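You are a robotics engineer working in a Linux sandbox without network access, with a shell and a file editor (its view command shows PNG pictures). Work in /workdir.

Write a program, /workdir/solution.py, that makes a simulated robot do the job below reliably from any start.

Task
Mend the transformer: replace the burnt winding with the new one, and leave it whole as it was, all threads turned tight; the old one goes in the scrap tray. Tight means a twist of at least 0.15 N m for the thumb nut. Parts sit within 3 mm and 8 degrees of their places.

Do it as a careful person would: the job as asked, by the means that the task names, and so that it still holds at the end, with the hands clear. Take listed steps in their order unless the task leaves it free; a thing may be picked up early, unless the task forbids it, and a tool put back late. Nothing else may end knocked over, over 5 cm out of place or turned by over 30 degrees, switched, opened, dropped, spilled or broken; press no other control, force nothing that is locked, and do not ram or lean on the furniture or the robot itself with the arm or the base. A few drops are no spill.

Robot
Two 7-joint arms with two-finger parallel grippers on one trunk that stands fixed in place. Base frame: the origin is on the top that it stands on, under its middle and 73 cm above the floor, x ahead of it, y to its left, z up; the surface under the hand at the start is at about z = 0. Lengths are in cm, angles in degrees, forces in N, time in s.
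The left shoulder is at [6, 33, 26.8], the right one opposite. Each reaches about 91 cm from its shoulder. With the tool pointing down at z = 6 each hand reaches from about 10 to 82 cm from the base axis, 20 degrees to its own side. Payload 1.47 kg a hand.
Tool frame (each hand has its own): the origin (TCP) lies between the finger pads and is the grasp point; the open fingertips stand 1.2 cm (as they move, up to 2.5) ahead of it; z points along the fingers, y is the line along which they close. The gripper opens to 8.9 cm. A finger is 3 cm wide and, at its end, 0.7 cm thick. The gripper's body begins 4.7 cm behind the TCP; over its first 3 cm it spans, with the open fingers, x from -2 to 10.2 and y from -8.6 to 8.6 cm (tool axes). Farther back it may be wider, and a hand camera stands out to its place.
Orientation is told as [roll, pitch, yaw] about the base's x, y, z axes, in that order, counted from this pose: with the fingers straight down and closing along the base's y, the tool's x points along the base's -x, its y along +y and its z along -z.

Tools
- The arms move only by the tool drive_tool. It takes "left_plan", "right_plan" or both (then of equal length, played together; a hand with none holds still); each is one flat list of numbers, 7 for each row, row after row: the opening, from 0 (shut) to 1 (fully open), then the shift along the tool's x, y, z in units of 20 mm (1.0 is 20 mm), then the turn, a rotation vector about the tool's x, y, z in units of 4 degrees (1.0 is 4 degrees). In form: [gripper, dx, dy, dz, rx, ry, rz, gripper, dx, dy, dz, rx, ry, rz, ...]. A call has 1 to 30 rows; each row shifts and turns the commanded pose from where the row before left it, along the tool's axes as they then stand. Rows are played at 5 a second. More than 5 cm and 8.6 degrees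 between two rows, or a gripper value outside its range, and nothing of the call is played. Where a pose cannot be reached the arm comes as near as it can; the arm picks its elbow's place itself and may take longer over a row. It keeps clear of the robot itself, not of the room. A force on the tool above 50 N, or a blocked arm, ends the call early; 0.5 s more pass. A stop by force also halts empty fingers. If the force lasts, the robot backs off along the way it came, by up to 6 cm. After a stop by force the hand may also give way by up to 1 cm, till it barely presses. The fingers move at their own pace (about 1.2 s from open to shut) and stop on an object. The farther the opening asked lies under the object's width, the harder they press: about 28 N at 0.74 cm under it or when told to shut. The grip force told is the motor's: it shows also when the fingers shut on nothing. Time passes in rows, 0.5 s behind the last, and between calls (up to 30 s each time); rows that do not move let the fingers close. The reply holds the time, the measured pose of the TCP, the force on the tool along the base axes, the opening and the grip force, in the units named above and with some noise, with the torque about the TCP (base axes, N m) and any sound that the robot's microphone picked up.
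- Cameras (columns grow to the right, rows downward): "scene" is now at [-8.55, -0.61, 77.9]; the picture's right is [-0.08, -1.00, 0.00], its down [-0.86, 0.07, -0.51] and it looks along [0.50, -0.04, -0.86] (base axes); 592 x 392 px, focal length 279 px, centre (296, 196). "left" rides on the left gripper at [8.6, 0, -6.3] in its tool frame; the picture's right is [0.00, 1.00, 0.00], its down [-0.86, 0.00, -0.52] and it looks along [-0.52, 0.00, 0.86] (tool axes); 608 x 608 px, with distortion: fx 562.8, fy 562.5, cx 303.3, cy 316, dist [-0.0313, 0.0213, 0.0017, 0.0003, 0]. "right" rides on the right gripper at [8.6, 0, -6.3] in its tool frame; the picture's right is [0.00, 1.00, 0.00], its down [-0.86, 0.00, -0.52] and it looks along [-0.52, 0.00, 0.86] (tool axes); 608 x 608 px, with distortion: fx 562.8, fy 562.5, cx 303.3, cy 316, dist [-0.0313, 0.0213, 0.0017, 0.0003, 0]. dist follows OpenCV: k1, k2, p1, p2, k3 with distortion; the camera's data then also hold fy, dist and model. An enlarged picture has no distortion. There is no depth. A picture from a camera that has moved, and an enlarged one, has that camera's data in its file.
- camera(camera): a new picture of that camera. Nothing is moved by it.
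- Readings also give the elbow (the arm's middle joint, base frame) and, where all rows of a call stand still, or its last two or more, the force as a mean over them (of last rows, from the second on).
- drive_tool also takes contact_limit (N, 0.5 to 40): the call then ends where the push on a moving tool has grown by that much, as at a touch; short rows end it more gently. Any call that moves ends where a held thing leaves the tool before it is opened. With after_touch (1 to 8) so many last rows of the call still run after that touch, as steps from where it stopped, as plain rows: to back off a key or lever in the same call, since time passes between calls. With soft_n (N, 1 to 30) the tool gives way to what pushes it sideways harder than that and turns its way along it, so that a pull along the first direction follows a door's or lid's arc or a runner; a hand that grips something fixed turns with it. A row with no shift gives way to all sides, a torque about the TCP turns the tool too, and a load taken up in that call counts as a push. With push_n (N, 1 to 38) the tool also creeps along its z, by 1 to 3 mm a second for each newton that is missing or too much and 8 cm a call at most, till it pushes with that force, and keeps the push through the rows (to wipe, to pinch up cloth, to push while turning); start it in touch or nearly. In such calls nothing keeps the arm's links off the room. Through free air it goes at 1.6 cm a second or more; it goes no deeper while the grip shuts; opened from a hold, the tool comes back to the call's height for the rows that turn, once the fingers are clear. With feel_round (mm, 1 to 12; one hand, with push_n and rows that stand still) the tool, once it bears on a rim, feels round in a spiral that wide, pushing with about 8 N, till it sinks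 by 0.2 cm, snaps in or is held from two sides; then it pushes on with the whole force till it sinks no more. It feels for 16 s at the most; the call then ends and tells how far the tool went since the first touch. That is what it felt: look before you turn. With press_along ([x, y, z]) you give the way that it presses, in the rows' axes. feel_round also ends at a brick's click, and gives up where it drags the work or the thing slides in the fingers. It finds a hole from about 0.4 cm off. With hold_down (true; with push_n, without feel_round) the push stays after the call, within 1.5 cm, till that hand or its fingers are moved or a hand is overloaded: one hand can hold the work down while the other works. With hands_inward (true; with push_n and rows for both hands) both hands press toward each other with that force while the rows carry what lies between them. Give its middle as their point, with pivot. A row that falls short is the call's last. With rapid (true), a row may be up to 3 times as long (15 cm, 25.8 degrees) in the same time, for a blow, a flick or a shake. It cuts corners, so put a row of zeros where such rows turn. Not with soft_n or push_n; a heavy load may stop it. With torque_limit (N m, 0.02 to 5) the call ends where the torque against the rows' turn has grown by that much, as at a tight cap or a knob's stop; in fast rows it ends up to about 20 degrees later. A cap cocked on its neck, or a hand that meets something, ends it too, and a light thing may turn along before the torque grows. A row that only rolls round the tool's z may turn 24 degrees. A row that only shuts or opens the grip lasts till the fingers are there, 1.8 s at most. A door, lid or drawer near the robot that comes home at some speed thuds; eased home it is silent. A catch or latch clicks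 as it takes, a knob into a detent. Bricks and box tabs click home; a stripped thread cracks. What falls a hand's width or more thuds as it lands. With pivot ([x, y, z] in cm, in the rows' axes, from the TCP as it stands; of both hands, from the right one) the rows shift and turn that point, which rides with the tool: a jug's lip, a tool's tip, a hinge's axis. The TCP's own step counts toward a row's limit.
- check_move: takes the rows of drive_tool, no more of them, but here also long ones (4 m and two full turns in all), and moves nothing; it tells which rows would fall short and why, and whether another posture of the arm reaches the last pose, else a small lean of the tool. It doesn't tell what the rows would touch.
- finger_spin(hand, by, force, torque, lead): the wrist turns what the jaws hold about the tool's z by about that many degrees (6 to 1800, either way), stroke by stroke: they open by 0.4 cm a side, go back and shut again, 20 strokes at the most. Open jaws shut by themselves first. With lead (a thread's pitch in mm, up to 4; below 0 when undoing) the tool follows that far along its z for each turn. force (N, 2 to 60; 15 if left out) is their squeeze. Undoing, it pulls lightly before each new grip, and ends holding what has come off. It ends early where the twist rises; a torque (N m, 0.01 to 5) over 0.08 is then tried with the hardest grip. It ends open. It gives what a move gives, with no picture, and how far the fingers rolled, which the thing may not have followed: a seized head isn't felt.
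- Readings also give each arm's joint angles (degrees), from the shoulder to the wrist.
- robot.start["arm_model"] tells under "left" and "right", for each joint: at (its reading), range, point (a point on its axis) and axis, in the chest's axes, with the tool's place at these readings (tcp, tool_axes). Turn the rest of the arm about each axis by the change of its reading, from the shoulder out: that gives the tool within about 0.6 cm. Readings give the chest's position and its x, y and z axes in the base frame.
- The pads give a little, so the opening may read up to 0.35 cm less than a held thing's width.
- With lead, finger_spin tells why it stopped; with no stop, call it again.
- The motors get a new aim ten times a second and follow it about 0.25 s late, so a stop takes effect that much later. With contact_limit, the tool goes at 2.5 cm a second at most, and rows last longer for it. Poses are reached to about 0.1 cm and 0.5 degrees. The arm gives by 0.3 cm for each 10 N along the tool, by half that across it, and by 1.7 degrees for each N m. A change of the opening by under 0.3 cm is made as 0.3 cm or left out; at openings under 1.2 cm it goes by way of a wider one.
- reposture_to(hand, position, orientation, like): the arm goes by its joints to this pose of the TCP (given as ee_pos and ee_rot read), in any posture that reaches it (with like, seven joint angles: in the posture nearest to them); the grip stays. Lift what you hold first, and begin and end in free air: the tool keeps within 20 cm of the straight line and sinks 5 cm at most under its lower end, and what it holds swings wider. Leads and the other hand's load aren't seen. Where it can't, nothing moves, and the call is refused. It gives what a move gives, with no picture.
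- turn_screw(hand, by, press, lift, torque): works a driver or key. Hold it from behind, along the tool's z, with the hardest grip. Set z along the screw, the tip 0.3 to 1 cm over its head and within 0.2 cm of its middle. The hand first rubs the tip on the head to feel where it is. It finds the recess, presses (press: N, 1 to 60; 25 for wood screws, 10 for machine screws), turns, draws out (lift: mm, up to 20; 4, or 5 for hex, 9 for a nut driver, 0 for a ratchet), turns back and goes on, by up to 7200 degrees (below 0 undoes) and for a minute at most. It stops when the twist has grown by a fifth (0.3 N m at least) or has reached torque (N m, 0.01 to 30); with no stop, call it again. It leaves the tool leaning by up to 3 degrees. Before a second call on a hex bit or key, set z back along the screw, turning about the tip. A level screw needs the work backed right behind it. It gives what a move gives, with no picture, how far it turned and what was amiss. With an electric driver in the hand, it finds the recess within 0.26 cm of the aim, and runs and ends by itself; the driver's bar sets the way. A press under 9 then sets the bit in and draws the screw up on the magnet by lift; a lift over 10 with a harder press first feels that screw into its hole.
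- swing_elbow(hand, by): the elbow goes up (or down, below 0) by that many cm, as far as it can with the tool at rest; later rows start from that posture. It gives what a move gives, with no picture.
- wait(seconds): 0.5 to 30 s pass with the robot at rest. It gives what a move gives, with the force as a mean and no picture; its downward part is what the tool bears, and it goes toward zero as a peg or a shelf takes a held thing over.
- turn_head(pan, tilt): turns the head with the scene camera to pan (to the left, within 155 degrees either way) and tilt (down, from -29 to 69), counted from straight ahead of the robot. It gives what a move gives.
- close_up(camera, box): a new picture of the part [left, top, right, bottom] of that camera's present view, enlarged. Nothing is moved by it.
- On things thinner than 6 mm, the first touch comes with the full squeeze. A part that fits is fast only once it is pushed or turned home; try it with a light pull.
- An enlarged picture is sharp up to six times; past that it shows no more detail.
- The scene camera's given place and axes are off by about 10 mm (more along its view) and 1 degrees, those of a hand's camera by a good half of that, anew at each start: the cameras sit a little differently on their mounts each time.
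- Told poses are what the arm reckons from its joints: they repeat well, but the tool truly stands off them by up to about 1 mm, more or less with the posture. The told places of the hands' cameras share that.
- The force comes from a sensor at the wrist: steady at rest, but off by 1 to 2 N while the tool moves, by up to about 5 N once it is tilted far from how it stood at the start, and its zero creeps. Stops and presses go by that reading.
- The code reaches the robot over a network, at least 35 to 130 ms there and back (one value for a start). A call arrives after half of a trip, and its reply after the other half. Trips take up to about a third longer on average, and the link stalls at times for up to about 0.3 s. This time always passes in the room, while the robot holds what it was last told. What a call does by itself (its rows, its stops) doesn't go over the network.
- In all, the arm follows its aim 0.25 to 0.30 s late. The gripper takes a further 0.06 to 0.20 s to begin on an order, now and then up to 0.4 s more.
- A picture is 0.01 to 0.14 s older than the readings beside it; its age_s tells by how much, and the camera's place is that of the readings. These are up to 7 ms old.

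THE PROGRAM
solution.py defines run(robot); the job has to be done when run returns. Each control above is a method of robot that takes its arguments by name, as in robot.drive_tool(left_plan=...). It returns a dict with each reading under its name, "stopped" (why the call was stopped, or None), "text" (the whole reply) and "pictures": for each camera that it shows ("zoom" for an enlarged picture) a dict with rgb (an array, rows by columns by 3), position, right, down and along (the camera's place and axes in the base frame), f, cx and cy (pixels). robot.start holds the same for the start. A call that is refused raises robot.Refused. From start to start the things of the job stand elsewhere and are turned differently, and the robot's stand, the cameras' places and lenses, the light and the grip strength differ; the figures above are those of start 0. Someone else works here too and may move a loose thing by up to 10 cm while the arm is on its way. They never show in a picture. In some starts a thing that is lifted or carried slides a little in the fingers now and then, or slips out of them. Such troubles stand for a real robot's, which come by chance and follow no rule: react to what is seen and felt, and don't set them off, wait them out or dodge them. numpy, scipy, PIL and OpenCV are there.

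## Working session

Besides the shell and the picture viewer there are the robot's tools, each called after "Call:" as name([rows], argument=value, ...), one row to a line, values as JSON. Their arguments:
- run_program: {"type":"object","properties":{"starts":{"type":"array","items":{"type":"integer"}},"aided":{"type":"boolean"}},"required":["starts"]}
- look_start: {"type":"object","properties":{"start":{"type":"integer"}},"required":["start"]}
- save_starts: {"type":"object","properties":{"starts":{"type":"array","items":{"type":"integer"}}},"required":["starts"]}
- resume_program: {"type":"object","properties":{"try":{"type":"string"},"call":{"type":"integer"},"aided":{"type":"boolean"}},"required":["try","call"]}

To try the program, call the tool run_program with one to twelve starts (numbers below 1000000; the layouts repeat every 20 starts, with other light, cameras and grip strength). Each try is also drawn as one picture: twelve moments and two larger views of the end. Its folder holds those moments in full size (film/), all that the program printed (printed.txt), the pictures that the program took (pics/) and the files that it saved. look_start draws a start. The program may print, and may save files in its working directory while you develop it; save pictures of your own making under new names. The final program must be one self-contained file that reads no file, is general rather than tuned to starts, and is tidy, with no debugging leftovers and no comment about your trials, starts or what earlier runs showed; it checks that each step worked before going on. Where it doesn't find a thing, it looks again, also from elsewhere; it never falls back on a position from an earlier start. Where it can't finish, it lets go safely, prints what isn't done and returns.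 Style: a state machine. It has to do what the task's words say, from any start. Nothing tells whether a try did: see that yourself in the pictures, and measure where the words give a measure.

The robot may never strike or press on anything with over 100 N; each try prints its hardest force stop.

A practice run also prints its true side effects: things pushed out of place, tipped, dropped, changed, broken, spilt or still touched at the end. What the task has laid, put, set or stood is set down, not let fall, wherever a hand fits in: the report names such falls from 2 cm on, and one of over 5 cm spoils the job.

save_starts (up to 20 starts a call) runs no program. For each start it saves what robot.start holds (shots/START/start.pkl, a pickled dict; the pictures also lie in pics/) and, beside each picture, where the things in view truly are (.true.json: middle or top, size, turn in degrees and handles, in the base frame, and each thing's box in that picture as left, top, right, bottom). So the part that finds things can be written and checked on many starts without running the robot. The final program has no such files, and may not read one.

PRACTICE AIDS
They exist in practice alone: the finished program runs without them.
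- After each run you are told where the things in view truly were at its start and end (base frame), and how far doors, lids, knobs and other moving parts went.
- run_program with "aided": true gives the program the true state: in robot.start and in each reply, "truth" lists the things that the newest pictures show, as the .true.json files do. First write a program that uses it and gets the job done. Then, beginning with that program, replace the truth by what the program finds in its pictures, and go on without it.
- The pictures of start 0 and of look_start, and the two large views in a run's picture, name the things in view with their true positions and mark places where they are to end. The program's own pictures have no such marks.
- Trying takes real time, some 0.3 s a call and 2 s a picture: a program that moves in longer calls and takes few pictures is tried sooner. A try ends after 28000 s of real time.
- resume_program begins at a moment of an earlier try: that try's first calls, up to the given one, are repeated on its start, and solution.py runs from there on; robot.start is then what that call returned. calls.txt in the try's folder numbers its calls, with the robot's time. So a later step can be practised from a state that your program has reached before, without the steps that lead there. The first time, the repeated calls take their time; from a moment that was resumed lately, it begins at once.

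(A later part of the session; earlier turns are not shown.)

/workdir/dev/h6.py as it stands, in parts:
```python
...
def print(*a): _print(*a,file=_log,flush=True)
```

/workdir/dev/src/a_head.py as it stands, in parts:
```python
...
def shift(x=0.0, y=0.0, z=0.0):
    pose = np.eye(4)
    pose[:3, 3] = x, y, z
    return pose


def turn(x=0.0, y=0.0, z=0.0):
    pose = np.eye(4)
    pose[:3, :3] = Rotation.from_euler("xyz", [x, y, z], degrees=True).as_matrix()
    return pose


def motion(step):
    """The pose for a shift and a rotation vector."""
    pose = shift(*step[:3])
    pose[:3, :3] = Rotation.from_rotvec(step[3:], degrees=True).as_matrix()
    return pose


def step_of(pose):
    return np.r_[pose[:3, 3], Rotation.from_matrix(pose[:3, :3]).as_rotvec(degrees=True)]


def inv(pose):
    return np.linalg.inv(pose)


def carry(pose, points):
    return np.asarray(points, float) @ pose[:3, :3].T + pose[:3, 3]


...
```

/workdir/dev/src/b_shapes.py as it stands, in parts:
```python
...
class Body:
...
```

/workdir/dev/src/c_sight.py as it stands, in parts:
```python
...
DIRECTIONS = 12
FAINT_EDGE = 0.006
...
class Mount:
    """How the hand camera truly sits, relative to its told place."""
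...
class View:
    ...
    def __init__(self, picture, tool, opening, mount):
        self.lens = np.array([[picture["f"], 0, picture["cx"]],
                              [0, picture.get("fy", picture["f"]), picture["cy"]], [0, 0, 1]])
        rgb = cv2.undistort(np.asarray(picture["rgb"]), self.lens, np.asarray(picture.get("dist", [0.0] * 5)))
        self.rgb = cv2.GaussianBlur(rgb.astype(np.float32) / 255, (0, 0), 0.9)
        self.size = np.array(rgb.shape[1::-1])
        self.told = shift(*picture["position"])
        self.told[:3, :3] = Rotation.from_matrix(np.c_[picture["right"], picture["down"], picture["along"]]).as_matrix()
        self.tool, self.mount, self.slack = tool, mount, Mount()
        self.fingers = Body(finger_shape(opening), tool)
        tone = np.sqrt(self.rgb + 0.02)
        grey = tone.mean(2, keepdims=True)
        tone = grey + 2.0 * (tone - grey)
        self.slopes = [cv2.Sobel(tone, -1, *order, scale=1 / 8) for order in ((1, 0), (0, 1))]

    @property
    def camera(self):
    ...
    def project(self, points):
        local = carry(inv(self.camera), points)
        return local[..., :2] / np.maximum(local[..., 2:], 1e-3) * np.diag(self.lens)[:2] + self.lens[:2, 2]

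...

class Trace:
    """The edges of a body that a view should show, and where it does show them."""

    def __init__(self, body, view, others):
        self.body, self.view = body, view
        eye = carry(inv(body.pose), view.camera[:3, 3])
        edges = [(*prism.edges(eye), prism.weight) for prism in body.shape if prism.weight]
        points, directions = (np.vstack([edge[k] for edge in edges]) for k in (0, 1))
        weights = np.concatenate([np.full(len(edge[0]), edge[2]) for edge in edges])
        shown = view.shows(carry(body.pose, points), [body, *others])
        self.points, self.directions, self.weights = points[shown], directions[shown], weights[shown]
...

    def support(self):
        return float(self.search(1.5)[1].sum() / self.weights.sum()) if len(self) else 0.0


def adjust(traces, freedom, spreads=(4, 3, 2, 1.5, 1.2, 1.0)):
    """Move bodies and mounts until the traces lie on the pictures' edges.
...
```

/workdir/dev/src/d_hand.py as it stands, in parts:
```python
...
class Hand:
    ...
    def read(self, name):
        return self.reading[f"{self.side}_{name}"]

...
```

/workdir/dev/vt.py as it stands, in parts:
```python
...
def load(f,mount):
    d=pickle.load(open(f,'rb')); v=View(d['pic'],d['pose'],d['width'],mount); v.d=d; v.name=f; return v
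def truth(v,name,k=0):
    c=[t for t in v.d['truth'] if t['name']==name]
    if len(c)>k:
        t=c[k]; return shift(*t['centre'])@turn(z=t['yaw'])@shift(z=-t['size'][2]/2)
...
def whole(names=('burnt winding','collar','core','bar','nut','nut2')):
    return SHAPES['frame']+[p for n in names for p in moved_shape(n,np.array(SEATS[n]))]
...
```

View /tmp/z.png

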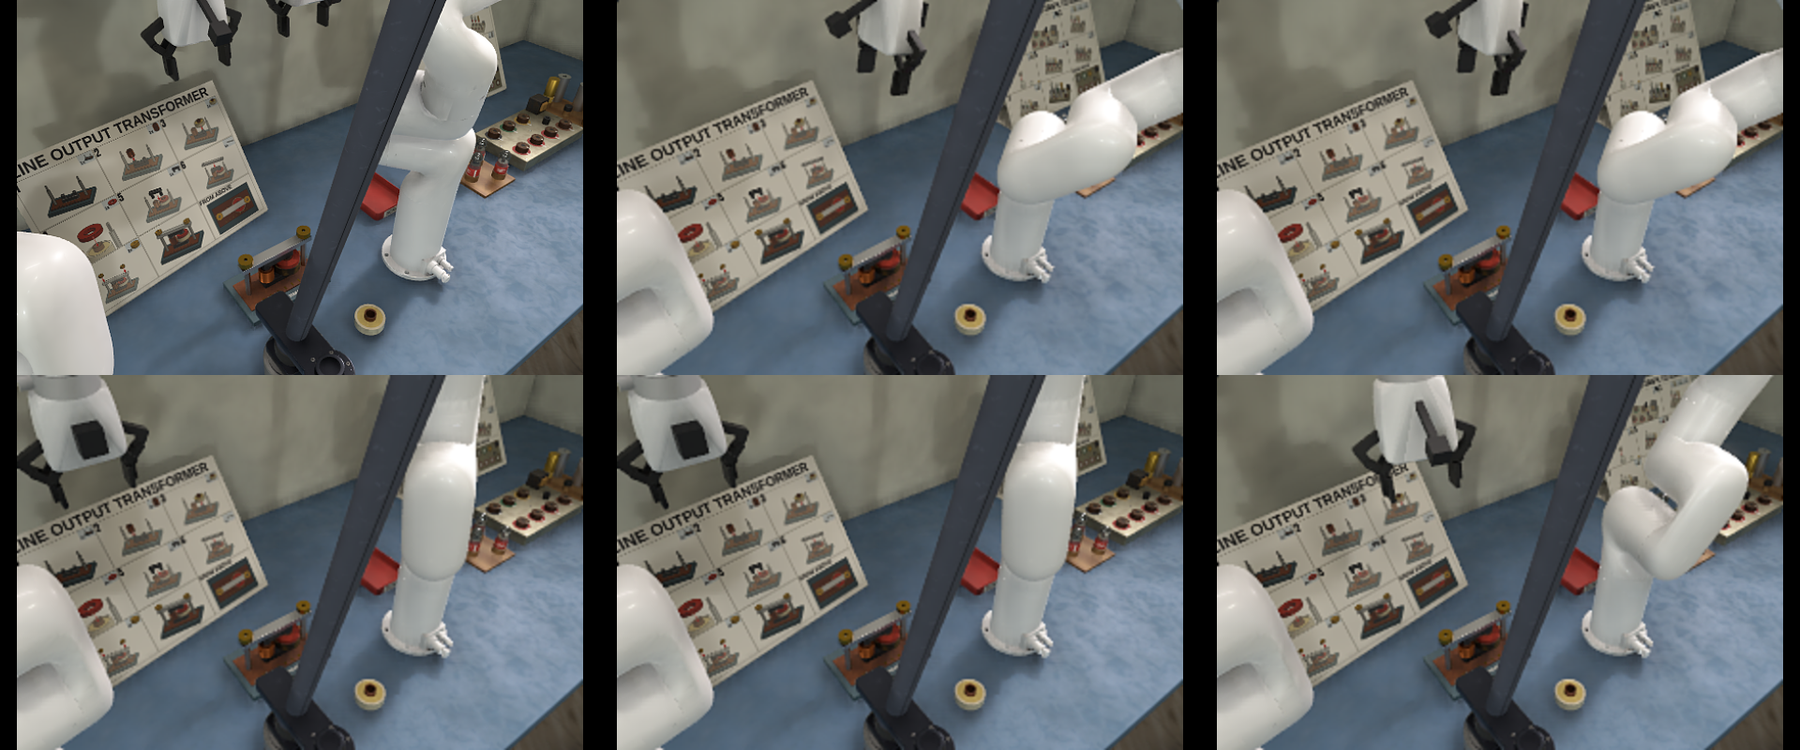

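```bash
cd /workdir
python3 - <<'E'
s=open('dev/src/c_sight.py').read()
s=s.replace('''        self.slopes = [cv2.Sobel(tone, -1, *order, scale=1 / 8) for order in ((1, 0), (0, 1))]
''','''        self.slopes = [cv2.Sobel(tone, -1, *order, scale=1 / 8) for order in ((1, 0), (0, 1))]
        self.edge_maps = {}
''')
s=s.replace('''

class Trace:''','''
    def edge_map(self, slop):
        """For each direction, how clearly an edge runs that way within slop pixels of a pixel."""
        if slop not in self.edge_maps:
            across, down = self.slopes
            xx, xy, yy = (across ** 2).sum(2), (across * down).sum(2), (down ** 2).sum(2)
            power = np.hypot(xx - yy, 2 * xy)
            clear = power / (power + (2 * FAINT_EDGE) ** 2)
            direction = np.arctan2(2 * xy, xx - yy)
            around = cv2.getStructuringElement(cv2.MORPH_ELLIPSE, (2 * slop + 1,) * 2)
            maps = [clear * np.maximum(np.cos(direction - 2 * math.pi * k / DIRECTIONS), 0) ** 6
                    for k in range(DIRECTIONS)]
            self.edge_maps[slop] = np.array([cv2.blur(cv2.dilate(one, around), (slop + 1,) * 2) for one in maps])
        return self.edge_maps[slop]


class Trace:''',1)
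s=s.replace('''    def support(self):''','''    def best_shift(self, reach, slop=2):
        """The shift in pixels, within reach, that lays the trace best on edges, and its score."""
        pixels, normals = (part[::1 + len(self) // 250] for part in self.pixels())
        weights = self.weights[::1 + len(self) // 250]
        bins = np.round(np.arctan2(normals[:, 1], normals[:, 0]) * DIRECTIONS / math.pi).astype(int) % DIRECTIONS
        steps = slop * np.arange(-math.ceil(reach / slop), math.ceil(reach / slop) + 1)
        columns, rows = (np.clip(np.round(pixels[:, k, None]).astype(int) + steps, 0, self.view.size[k] - 1)
                         for k in (0, 1))
        found = self.view.edge_map(slop)[bins[:, None, None], rows[:, :, None], columns[:, None, :]]
        scores = np.tensordot(weights / weights.sum(), found, 1)
        row, column = np.unravel_index(scores.argmax(), scores.shape)
        return np.array([steps[column], steps[row]]), float(scores[row, column])

    def support(self):''')
open('dev/src/c_sight.py','w').write(s)
E
cat > /tmp/t4.py <<'E'
exec(open('/workdir/dev/vt.py').read())
from scipy.optimize import least_squares
def calibrate(body,views,mount):
    marks=np.array([[x,y,z] for x in(-7,7) for y,z in((-4,2),(4,2),(0,10))],float); seen=[]
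    for v in views:
        t=Trace(body,v,[]); sh,sc=t.best_shift(60,3)
        v.slack.pose=turn(x=math.degrees(sh[1]/v.lens[0,0]),y=-math.degrees(sh[0]/v.lens[0,0]))
        for sp in ((8,6,5,4),(3,2,1.5,1.2)): adjust([Trace(body,v,[])],[(v.slack,[1,1,1,2,2,2])],sp)
        s=Trace(body,v,[]).support()
        if s>0.55: seen.append((v,v.project(carry(body.pose,marks))))
        print('  ',sh,round(sc,2),round(s,2),end='')
        v.slack.pose=np.eye(4)
    P=body.pose
    def res(x):
        mount.pose=motion(x[:6]); body.pose=P@shift(x[6],x[7])@turn(z=x[8])
        return np.concatenate([(v.project(carry(body.pose,marks))-px).ravel() for v,px in seen]+[x[:6]])
    r=least_squares(res,np.zeros(9),loss='soft_l1'); res(r.x)
    views=[v for v,_ in seen]
    for sp in ((3,2),(1.5,1.2,1,1)):
        tr=[Trace(body,v,[]) for v in views]
        adjust(tr,[(mount,[.5]*6),(body,[1,1,0,0,0,2])]+[(v.slack,[.05]*3+[.04]*3) for v in views],sp)
    return [round(t.support(),2) for t in tr]
out={}
for d in sorted(glob.glob('/workdir/runs/022*'))+['/workdir/runs/019_start0','/workdir/runs/019_start2','/workdir/runs/019_start13']:
    m=Mount(); V=[load(f,m) for f in sorted(glob.glob(d+'/v*cal*'))]
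    P=truth(V[0],'transformer frame'); b=Body(whole(),P@shift(.5,-.5)@turn(z=2)); t0=time.time()
    s=calibrate(b,V,m); print('\n',d[-7:],s,step_of(m.pose),step_of(inv(P)@b.pose)[[0,1,5]],round(time.time()-t0,1)); out[d]=m.pose
pickle.dump(out,open('/workdir/dev/mounts.pkl','wb'))
E
python3 /tmp/t4.py
```

```text
Traceback (most recent call last):
  File "/tmp/t4.py", line 26, in <module>
    P=truth(V[0],'transformer frame'); b=Body(whole(),P@shift(.5,-.5)@turn(z=2)); t0=time.time()
                                              ~~~~~^^
  File "<string>", line 15, in whole
  File "<string>", line 13, in moved_shape
  File "<string>", line 131, in __init__
TypeError: Value after * must be an iterable, not float
```

```bash
cd /workdir && ls && ls dev dev/src && wc -l dev/src/*.py && cat dev/src/a_head.py dev/src/b_shapes.py
```

```text
dev
pics
runs
shots
solution.py
start0
dev:
base.py
dump.py
e1.py
e10.py
e11.py
e2.py
e3.py
e4.py
e5.py
e6.py
e7.py
e8.py
e9.py
h6.py
mont.py
shapefit.py
spy.py
src
vt.py

dev/src:
a_head.py
b_shapes.py
c_sight.py
d_hand.py
   82 dev/src/a_head.py
  135 dev/src/b_shapes.py
  178 dev/src/c_sight.py
  120 dev/src/d_hand.py
  515 total
"""Mend the line output transformer: swap its burnt winding for the new one.

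Lengths are in cm and angles in degrees; poses are 4 x 4 matrices in the base frame.
"""
import math
from dataclasses import dataclass, field

import cv2
import numpy as np
from scipy import ndimage
from scipy.spatial.transform import Rotation


class Setback(Exception):
    """A step did not work; the state machine looks again and retries."""


# ---------------------------------------------------------------- geometry

def wrap(angle, period=360.0):
    return (angle + period / 2) % period - period / 2


def shift(x=0.0, y=0.0, z=0.0):
    pose = np.eye(4)
    pose[:3, 3] = x, y, z
    return pose


def turn(x=0.0, y=0.0, z=0.0):
    pose = np.eye(4)
    pose[:3, :3] = Rotation.from_euler("xyz", [x, y, z], degrees=True).as_matrix()
    return pose


def motion(step):
    """The pose for a shift and a rotation vector."""
    pose = shift(*step[:3])
    pose[:3, :3] = Rotation.from_rotvec(step[3:], degrees=True).as_matrix()
    return pose


def step_of(pose):
    return np.r_[pose[:3, 3], Rotation.from_matrix(pose[:3, :3]).as_rotvec(degrees=True)]


def inv(pose):
    return np.linalg.inv(pose)


def carry(pose, points):
    return np.asarray(points, float) @ pose[:3, :3].T + pose[:3, 3]


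def heading(pose):
    return math.degrees(math.atan2(pose[1, 0], pose[0, 0]))


def lean(pose):
    return math.degrees(math.acos(np.clip(pose[2, 2], -1, 1)))


def gap(a, b):
    return float(np.linalg.norm(a[:3, 3] - b[:3, 3]))


def tool_pose(position, yaw, tilt=0.0):
    """Fingers down, turned by yaw, then tilted about the line along which they close."""
    return shift(*position) @ turn(z=yaw) @ turn(y=180 + tilt)


def tool_angles(pose):
    yaw = math.degrees(math.atan2(-pose[0, 1], pose[1, 1]))
    local = (turn(z=-yaw) @ pose)[:3, 2]
    return yaw, math.degrees(math.atan2(-local[0], -local[2]))


def fingertip(opening):
    """How far the fingertips stand ahead of the TCP; they swing on 5.5 cm links."""
    return math.sqrt(5.5 ** 2 - (opening / 2 - 0.9) ** 2) - 3.0


# ---------------------------------------------------------------- shapes

def disc(radius, x=0.0, y=0.0, corners=32, phase=0.0):
    angles = np.radians(phase + 360 * np.arange(corners) / corners)
    return np.c_[x + radius * np.cos(angles), y + radius * np.sin(angles)]


def oblong(length, width, x=0.0, y=0.0, radius=0.0):
    corners = np.array([[1, 1], [-1, 1], [-1, -1], [1, -1]]) * [length / 2 - radius, width / 2 - radius]
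    if not radius:
        return corners + [x, y]
    return np.vstack([disc(radius, x + cx, y + cy, 16, 90 * k)[:5] for k, (cx, cy) in enumerate(corners)])


def along_outline(outline, spacing):
    """Evenly spaced points on an outline, with its direction there."""
    sides = np.roll(outline, -1, 0) - outline
    lengths = np.linalg.norm(sides, axis=1)
    ends = np.cumsum(lengths)
    count = max(16, round(ends[-1] / spacing))
    places = (np.arange(count) + 0.5) * ends[-1] / count
    side = np.searchsorted(ends, places)
    directions = sides[side] / lengths[side, None]
    return outline[side] + directions * (places - ends[side] + lengths[side])[:, None], directions


def bounding_lines(outline):
    sides = np.roll(outline, -1, 0) - outline
    normals = np.c_[sides[:, 1], -sides[:, 0]] / np.linalg.norm(sides, axis=1)[:, None]
    return normals, np.sum(normals * outline, 1)


def passage(normals, offsets, origin, rays):
    """Where each ray enters and leaves a convex region, in shares of its length."""
    rates = rays @ normals.T
    rates[np.abs(rates) < 1e-9] = 1e-9
    shares = (offsets - normals @ origin) / rates
    return np.where(rates < 0, shares, -np.inf).max(1), np.where(rates > 0, shares, np.inf).min(1)


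class Prism:
    """A convex outline drawn up from low to high, less its holes; marks are lines on its ends."""

    def __init__(self, outline, low, high, colour=None, holes=(), marks=(), weight=1.0):
        self.outline, self.low, self.high = outline, low, high
        self.colour, self.holes, self.weight = colour, holes, weight
        self.walls = bounding_lines(outline)
        self.hole_walls = [bounding_lines(hole) for hole in holes]
        rims = [along_outline(line, 0.2) for line in (outline, *holes, *marks)]
        self.rim = np.vstack([np.c_[p, np.full(len(p), z)] for p, _ in rims for z in (high, low)])
        self.rim_direction = np.vstack([np.c_[d, np.zeros(len(d))] for _, d in rims for _ in (0, 1)])
        self.corners = np.vstack([np.c_[outline, np.full(len(outline), z)] for z in (low, high)])

    def edges(self, eye):
        """Points and directions of the rims and of the upright edges that show from eye."""
        normals, offsets = self.walls
        facing = normals @ eye[:2] > offsets
        shown = facing != np.roll(facing, 1) if len(facing) > 6 else facing | np.roll(facing, 1)
        heights = np.arange(self.low + 0.1, self.high, 0.2)
        upright = np.array([[*corner, z] for corner in self.outline[shown] for z in heights]).reshape(-1, 3)
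        return (np.vstack([self.rim, upright]),
                np.vstack([self.rim_direction, np.tile([0, 0, 1], (len(upright), 1))]))

    def skin(self, spacing):
        """Points spread over the outside."""
        ring, _ = along_outline(self.outline, spacing)
        ring = np.vstack([ring, self.outline]) if len(self.outline) <= 6 else ring
        heights = np.linspace(self.low, self.high, 2 + int((self.high - self.low) / spacing))
        low, high = self.outline.min(0), self.outline.max(0)
        grid = np.mgrid[low[0] + spacing / 2:high[0]:spacing, low[1] + spacing / 2:high[1]:spacing]
        ends = np.c_[grid.reshape(2, -1).T, np.full(grid[0].size, (self.low + self.high) / 2)]
        ends = ends[self.distance(ends) < 0, :2]
        return np.vstack([np.c_[ring, np.full(len(ring), z)] for z in heights]
                         + [np.c_[ends, np.full(len(ends), z)] for z in (self.low, self.high)])

    def hit(self, eye, rays, margin):
        """The share of each ray at which it meets the prism (grown by margin), or infinity."""
        slab = np.array([[1.0], [-1.0]]), np.array([self.high, -self.low]) + margin
        enter, leave = passage(*slab, eye[2:], rays[:, 2:])
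        side_in, side_out = passage(self.walls[0], self.walls[1] + margin, eye[:2], rays[:, :2])
        enter, leave = np.maximum(enter, side_in), np.minimum(leave, side_out)
        for normals, offsets in self.hole_walls:
            hole_in, hole_out = passage(normals, offsets - margin, eye[:2], rays[:, :2])
            enter = np.where((hole_in <= enter) & (enter < hole_out), hole_out, enter)
        return np.where((enter < leave) & (leave > 0), enter, np.inf)

    def distance(self, points):
        """How far the points are outside; below zero within."""
        side = (points[:, :2] @ self.walls[0].T - self.walls[1]).max(1)
        for normals, offsets in self.hole_walls:
            side = np.maximum(side, (offsets - points[:, :2] @ normals.T).min(1))
        return np.maximum(side, np.maximum(points[:, 2] - self.high, self.low - points[:, 2]))


def winding_shape(colour):
    return [Prism(disc(2.6), 0.9, 2.5, colour, [disc(1.03)], [disc(2.2)]),
            Prism(disc(1.03), 0.0, 3.4, "brown", [disc(0.8)], weight=0.6)]


STUD, LEG = 6.0, 2.2
SHAPES = {
    "frame": [Prism(oblong(16.95, 10.85), 0.0, 1.55, "teal", weight=0.3),
              Prism(oblong(15.0, 6.8), 1.55, 2.0, "brown"),
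              Prism(oblong(6.15, 1.75), 2.0, 3.4, "dark", weight=0.3),
              Prism(disc(1.4, -LEG), 3.75, 6.45, "brown", [disc(1.03, -LEG)]),
              Prism(disc(1.03, -LEG), 3.4, 6.8, "brown", [disc(0.78, -LEG)]),
              *[Prism(disc(0.7, x), 3.4, 4.95, "dark", weight=0.5) for x in (LEG, -LEG)],
              *[Prism(disc(0.555, x, corners=6, phase=30), 2.0, 8.6, "silver") for x in (STUD, -STUD)],
              *[Prism(disc(0.3, x), 8.6, 10.55, "silver") for x in (STUD, -STUD)]],
    "nut": [Prism(disc(1.272), 0.4, 1.4, "brass", [disc(0.305)]),
            Prism(disc(0.6), 0.0, 0.4, "brass", [disc(0.305)], weight=0.5)],
    "bar": [Prism(oblong(14.4, 2.0), 0.0, 1.0, "silver", [disc(0.385, STUD), disc(0.385, -STUD)])],
    "core": [Prism(oblong(6.15, 1.76), 2.22, 3.55, "dark"),
             *[Prism(disc(0.69, x), 0.0, 2.22, "dark") for x in (LEG, -LEG)]],
    "collar": [Prism(disc(2.405), 0.0, 0.8, "red", [disc(1.16)])],
    "burnt winding": winding_shape("dark"),
    "new winding": winding_shape("cream"),
    "tray": [Prism(oblong(10.0, 13.0, radius=1.0), 0.0, 2.5, "red", [oblong(9.4, 12.4, radius=0.7)]),
             Prism(oblong(9.6, 12.6, radius=0.8), 0.0, 0.4, "red", weight=0.0)],
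}


def finger_shape(opening):
    """Both fingers with their links, in the tool's frame."""
    tip = fingertip(opening)
    return [Prism(oblong(3.0, thickness, 0, side * (opening + thickness) / 2), -5.0, tip - back)
            for side in (1, -1) for thickness, back in ((0.72, 0.0), (1.3, 1.4), (2.8, 4.2))]


@dataclass
class Body:
    shape: list
    pose: np.ndarray
```

```bash
cd /workdir && cat dev/src/c_sight.py dev/src/d_hand.py
```

```text
# ---------------------------------------------------------------- pictures

DIRECTIONS = 12
FAINT_EDGE = 0.006


def sample(image, pixels):
    grid = np.asarray(pixels, np.float32).reshape(len(pixels), -1, 2)
    values = cv2.remap(image, grid[..., 0], grid[..., 1], cv2.INTER_LINEAR)
    return values.reshape(np.shape(pixels)[:-1] + image.shape[2:])


@dataclass
class Mount:
    """How the hand camera truly sits, relative to its told place."""
    pose: np.ndarray = field(default_factory=lambda: np.eye(4))


class View:
    """A picture from the hand camera, freed of distortion, with the tool's pose at the time."""

    def __init__(self, picture, tool, opening, mount):
        self.lens = np.array([[picture["f"], 0, picture["cx"]],
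                              [0, picture.get("fy", picture["f"]), picture["cy"]], [0, 0, 1]])
        rgb = cv2.undistort(np.asarray(picture["rgb"]), self.lens, np.asarray(picture.get("dist", [0.0] * 5)))
        self.rgb = cv2.GaussianBlur(rgb.astype(np.float32) / 255, (0, 0), 0.9)
        self.size = np.array(rgb.shape[1::-1])
        self.told = shift(*picture["position"])
        self.told[:3, :3] = Rotation.from_matrix(np.c_[picture["right"], picture["down"], picture["along"]]).as_matrix()
        self.tool, self.mount, self.slack = tool, mount, Mount()
        self.fingers = Body(finger_shape(opening), tool)
        tone = np.sqrt(self.rgb + 0.02)
        grey = tone.mean(2, keepdims=True)
        tone = grey + 2.0 * (tone - grey)
        self.slopes = [cv2.Sobel(tone, -1, *order, scale=1 / 8) for order in ((1, 0), (0, 1))]
        self.edge_maps = {}

    @property
    def camera(self):
        return self.told @ self.mount.pose @ self.slack.pose

    def project(self, points):
        local = carry(inv(self.camera), points)
        return local[..., :2] / np.maximum(local[..., 2:], 1e-3) * np.diag(self.lens)[:2] + self.lens[:2, 2]

    def rays(self, pixels):
        flat = (np.asarray(pixels, float) - self.lens[:2, 2]) / np.diag(self.lens)[:2]
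        return np.concatenate([flat, np.ones_like(flat[..., :1])], -1) @ self.camera[:3, :3].T

    def at_height(self, pixels, height):
        eye, rays = self.camera[:3, 3], self.rays(pixels)
        return eye + rays * (height - eye[2]) / np.minimum(rays[..., 2:], -0.05)

    def within(self, pixels, border=6):
        return ((pixels > border) & (pixels < self.size - 1 - border)).all(-1)

    def shows(self, points, bodies, margin=-0.02):
        """Which points are in the picture and hidden neither by the bodies nor by the fingers."""
        shown = self.within(self.project(points))
        for body, grown in [(self.fingers, 0.08)] + [(body, margin) for body in bodies]:
            back = inv(body.pose)
            eye = carry(back, self.camera[:3, 3])
            rays = carry(back, points) - eye
            for prism in body.shape:
                shown[shown] = prism.hit(eye, rays[shown], grown) > 1
        return shown

    def strength(self, pixels, normals):
        """How steeply the colour changes along the normals."""
        across, down = (sample(slope, pixels) for slope in self.slopes)
        nx, ny = normals[..., :1], normals[..., 1:]
        steep = np.linalg.norm(across * nx + down * ny, axis=-1)
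        return np.maximum(steep - 0.7 * np.linalg.norm(down * nx - across * ny, axis=-1), 0)

    def edge_map(self, slop):
        """For each direction, how clearly an edge runs that way within slop pixels of a pixel."""
        if slop not in self.edge_maps:
            across, down = self.slopes
            xx, xy, yy = (across ** 2).sum(2), (across * down).sum(2), (down ** 2).sum(2)
            power = np.hypot(xx - yy, 2 * xy)
            clear = power / (power + (2 * FAINT_EDGE) ** 2)
            direction = np.arctan2(2 * xy, xx - yy)
            around = cv2.getStructuringElement(cv2.MORPH_ELLIPSE, (2 * slop + 1,) * 2)
            maps = [clear * np.maximum(np.cos(direction - 2 * math.pi * k / DIRECTIONS), 0) ** 6
                    for k in range(DIRECTIONS)]
            self.edge_maps[slop] = np.array([cv2.blur(cv2.dilate(one, around), (slop + 1,) * 2) for one in maps])
        return self.edge_maps[slop]


class Trace:
    """The edges of a body that a view should show, and where it does show them."""

    def __init__(self, body, view, others):
        self.body, self.view = body, view
        eye = carry(inv(body.pose), view.camera[:3, 3])
        edges = [(*prism.edges(eye), prism.weight) for prism in body.shape if prism.weight]
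        points, directions = (np.vstack([edge[k] for edge in edges]) for k in (0, 1))
        weights = np.concatenate([np.full(len(edge[0]), edge[2]) for edge in edges])
        shown = view.shows(carry(body.pose, points), [body, *others])
        self.points, self.directions, self.weights = points[shown], directions[shown], weights[shown]

    def __len__(self):
        return len(self.points)

    def pixels(self):
        start = self.view.project(carry(self.body.pose, self.points))
        run = self.view.project(carry(self.body.pose, self.points + 0.01 * self.directions)) - start
        return start, run[:, ::-1] * [1, -1] / np.maximum(np.linalg.norm(run, axis=1), 1e-6)[:, None]

    def search(self, spread):
        """For each point, the distance in pixels to the likeliest edge nearby, and its clearness."""
        pixels, normals = self.pixels()
        steps = np.arange(-math.ceil(2 * spread) - 2, math.ceil(2 * spread) + 3.0)
        line = pixels[:, None] + steps[:, None] * normals[:, None]
        beside = normals[:, None, ::-1] * [1.5, -1.5]
        profile = np.mean([self.view.strength(line + k * beside, normals[:, None]) for k in (-1, 0, 1)], 0)
        before, here, after = profile[:, :-2], profile[:, 1:-1], profile[:, 2:]
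        offsets = steps[1:-1] + np.clip(0.5 * (after - before) / (2 * here - before - after + 1e-9), -0.5, 0.5)
        clear = (here >= before) * (here > after) * here ** 2 / (here ** 2 + FAINT_EDGE ** 2)
        merit = clear * np.exp(-0.5 * (offsets / spread) ** 2)
        best = np.arange(len(merit)), merit.argmax(1)
        return offsets[best], merit[best] * self.weights

    def gradients(self):
        """How the edge points move, in pixels along their normals, with the body and with the camera."""
        _, normals = self.pixels()
        relative = inv(self.view.camera) @ self.body.pose
        local = carry(relative, self.points)
        scaled = normals * self.view.lens[0, 0] / local[:, 2:]
        by_camera = np.c_[scaled, -np.sum(scaled * local[:, :2], 1) / local[:, 2]]
        by_body = by_camera @ relative[:3, :3]
        return (np.c_[by_body, np.radians(np.cross(self.points, by_body))],
                -np.c_[by_camera, np.radians(np.cross(local, by_camera))])

    def best_shift(self, reach, slop=2):
        """The shift in pixels, within reach, that lays the trace best on edges, and its score."""
        pixels, normals = (part[::1 + len(self) // 250] for part in self.pixels())
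        weights = self.weights[::1 + len(self) // 250]
        bins = np.round(np.arctan2(normals[:, 1], normals[:, 0]) * DIRECTIONS / math.pi).astype(int) % DIRECTIONS
        steps = slop * np.arange(-math.ceil(reach / slop), math.ceil(reach / slop) + 1)
        columns, rows = (np.clip(np.round(pixels[:, k, None]).astype(int) + steps, 0, self.view.size[k] - 1)
                         for k in (0, 1))
        found = self.view.edge_map(slop)[bins[:, None, None], rows[:, :, None], columns[:, None, :]]
        scores = np.tensordot(weights / weights.sum(), found, 1)
        row, column = np.unravel_index(scores.argmax(), scores.shape)
        return np.array([steps[column], steps[row]]), float(scores[row, column])

    def support(self):
        return float(self.search(1.5)[1].sum() / self.weights.sum()) if len(self) else 0.0


def adjust(traces, freedom, spreads=(4, 3, 2, 1.5, 1.2, 1.0)):
    """Move bodies and mounts until the traces lie on the pictures' edges.

    freedom lists (body or mount, how far it may plausibly be off in its six directions).
    """
    traces = [trace for trace in traces if len(trace)]
    slots = {id(item): slice(6 * k, 6 * k + 6) for k, (item, _) in enumerate(freedom)}
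    stiffness = 1 / np.maximum(np.concatenate([leeway for _, leeway in freedom]), 1e-5) ** 2
    moved = np.zeros(len(stiffness))
    for spread in spreads:
        matrix, pull = np.diag(stiffness), -stiffness * moved
        for trace in traces:
            offsets, merit = trace.search(spread)
            by_body, by_camera = trace.gradients()
            rates = np.zeros((len(trace), len(moved)))
            for item, part in ((trace.body, by_body), (trace.view.mount, by_camera), (trace.view.slack, by_camera)):
                if id(item) in slots:
                    rates[:, slots[id(item)]] = part
            weighted = rates.T * merit * 0.15
            matrix += weighted @ rates
            pull += weighted @ offsets
        step = np.linalg.solve(matrix, pull)
        moved += step
        for item, _ in freedom:
            item.pose = item.pose @ motion(step[slots[id(item)]])


# ---------------------------------------------------------------- the arm

FULL_OPENING = 8.9
WRIST_RANGE = 140.0
NEAREST_REACH = 20.0


class Hand:
    """One arm. It keeps track of the commanded pose, which the rows build on."""

    def __init__(self, robot, side):
        self.robot, self.side, self.reading = robot, side, robot.start
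        self.mirror = 1 if side == "right" else -1
        self.shoulder = np.array([6.0, -33.0 * self.mirror, 26.8])
        self.aim, self.opening = self.pose, self.width

    def read(self, name):
        return self.reading[f"{self.side}_{name}"]

    @property
    def pose(self):
        return shift(*self.read("ee_pos")) @ turn(*self.read("ee_rot")) @ turn(y=180)

    @property
    def width(self):
        return self.read("grip_width")

    def azimuth(self, point):
        return math.degrees(math.atan2(point[1] - self.shoulder[1], point[0] - self.shoulder[0]))

    def wrist(self, point, yaw):
        """The wrist angle that this yaw takes at this place; also the yaw for a wrist angle."""
        return wrap(self.azimuth(point) - yaw + 180)

    def rows(self, poses):
        plan, last = [], self.aim
        for pose in poses:
            step = step_of(inv(last) @ pose)
            plan += [min(1.0, self.opening / FULL_OPENING), *(step[:3] / 2), *(step[3:] / 4)]
            last = pose
        return {f"{self.side}_plan": [float(number) for number in plan]}

    def straight(self, start, goal, stride=4.0):
        step = step_of(inv(start) @ goal)
        count = max(1, math.ceil(np.linalg.norm(step[:3]) / stride),
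                    math.ceil(np.linalg.norm(step[3:]) / 8))
        return [start @ motion(step * (k + 1) / count) for k in range(count)]

    def route(self, start, goal):
        """Poses on the way to goal that keep off the shoulder and the wrist within its range."""
        ends = []
        for pose in (start, goal):
            yaw, tilt = tool_angles(pose)
            ends.append(np.r_[pose[:3, 3], self.wrist(pose[:3, 3], yaw), tilt])
        nearest = min(NEAREST_REACH, *(np.linalg.norm(end[:2] - self.shoulder[:2]) for end in ends))
        poses, last = [], start
        for share in np.linspace(0, 1, 121)[1:]:
            *point, wrist, tilt = ends[0] + share * (ends[1] - ends[0])
            out = np.array(point[:2]) - self.shoulder[:2]
            point[:2] = self.shoulder[:2] + out * max(1.0, nearest / np.linalg.norm(out))
            pose = tool_pose(point, self.wrist(point, wrist), tilt)
            step = step_of(inv(last) @ pose)
            if np.linalg.norm(step[:3]) > 3.4 or np.linalg.norm(step[3:]) > 5.8:
                poses.append(last := pose)
        return poses + self.straight(last, goal)

    def reaches(self, poses):
        if len(poses) > 30:
            poses = [poses[round(k)] for k in np.linspace(0, len(poses) - 1, 30)]
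        return "every row is in reach" in self.robot.check_move(**self.rows(poses))["text"]

    def play(self, poses, free=True, **limits):
        """Follow the poses; tells whether the move ran to its end."""
        for first in range(0, len(poses), 30):
            part = poses[first:first + 30]
            path = [self.aim] + part
            self.reading = self.robot.drive_tool(**self.rows(part), **limits)
            self.aim = part[-1]
            if "the measured one" in self.reading["text"]:
                self.aim = self.pose
                return False
            if self.reading["stopped"]:
                along = [p for a, b in zip(path, path[1:]) for p in [a] + self.straight(a, b, 0.04)]
                self.aim = min(along, key=lambda pose: np.linalg.norm(
                    step_of(inv(pose) @ self.pose) * [1, 1, 1, 0.1, 0.1, 0.1]))
                return False
            if "out of reach" in self.reading["text"]:
                self.aim = self.pose
                raise Setback("the arm fell short")
            if "push_n" in limits:
                self.aim = shift(*(self.pose - self.aim)[:3, 3]) @ self.aim
            elif free:
                self.aim = self.aim @ motion(0.5 * step_of(inv(self.aim) @ self.pose))
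        return True

    def line(self, goal, stride=4.0, rest=0, **limits):
        return self.play(self.straight(self.aim, goal, stride) + [goal] * rest, **limits)

    def rise(self, height, **limits):
        return self.line(shift(z=height) @ self.aim, **limits)

    def roll(self, angle, stride=24.0, **limits):
        count = math.ceil(abs(angle) / stride)
        return self.play([self.aim @ turn(z=angle * (k + 1) / count) for k in range(count)], **limits)

    def grip(self, opening):
        self.opening = opening
        self.play([self.aim], free=False)

    def reposture(self, goal, swivel=0.0):
        """Go to goal with the elbow up and the wrist unwound; swivel turns the shoulder under it."""
        yaw, _ = tool_angles(goal)
        like = [self.mirror * self.azimuth(goal[:3, 3]) - swivel, 0.0, swivel, 95.0, 0.0, 90.0,
                self.mirror * self.wrist(goal[:3, 3], yaw)]
        angles = Rotation.from_matrix((goal @ turn(y=180))[:3, :3]).as_euler("xyz", degrees=True)
        self.reading = self.robot.reposture_to(hand=self.side, position=goal[:3, 3].tolist(),
                                               orientation=angles.tolist(), like=like)
        self.aim = self.pose
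```

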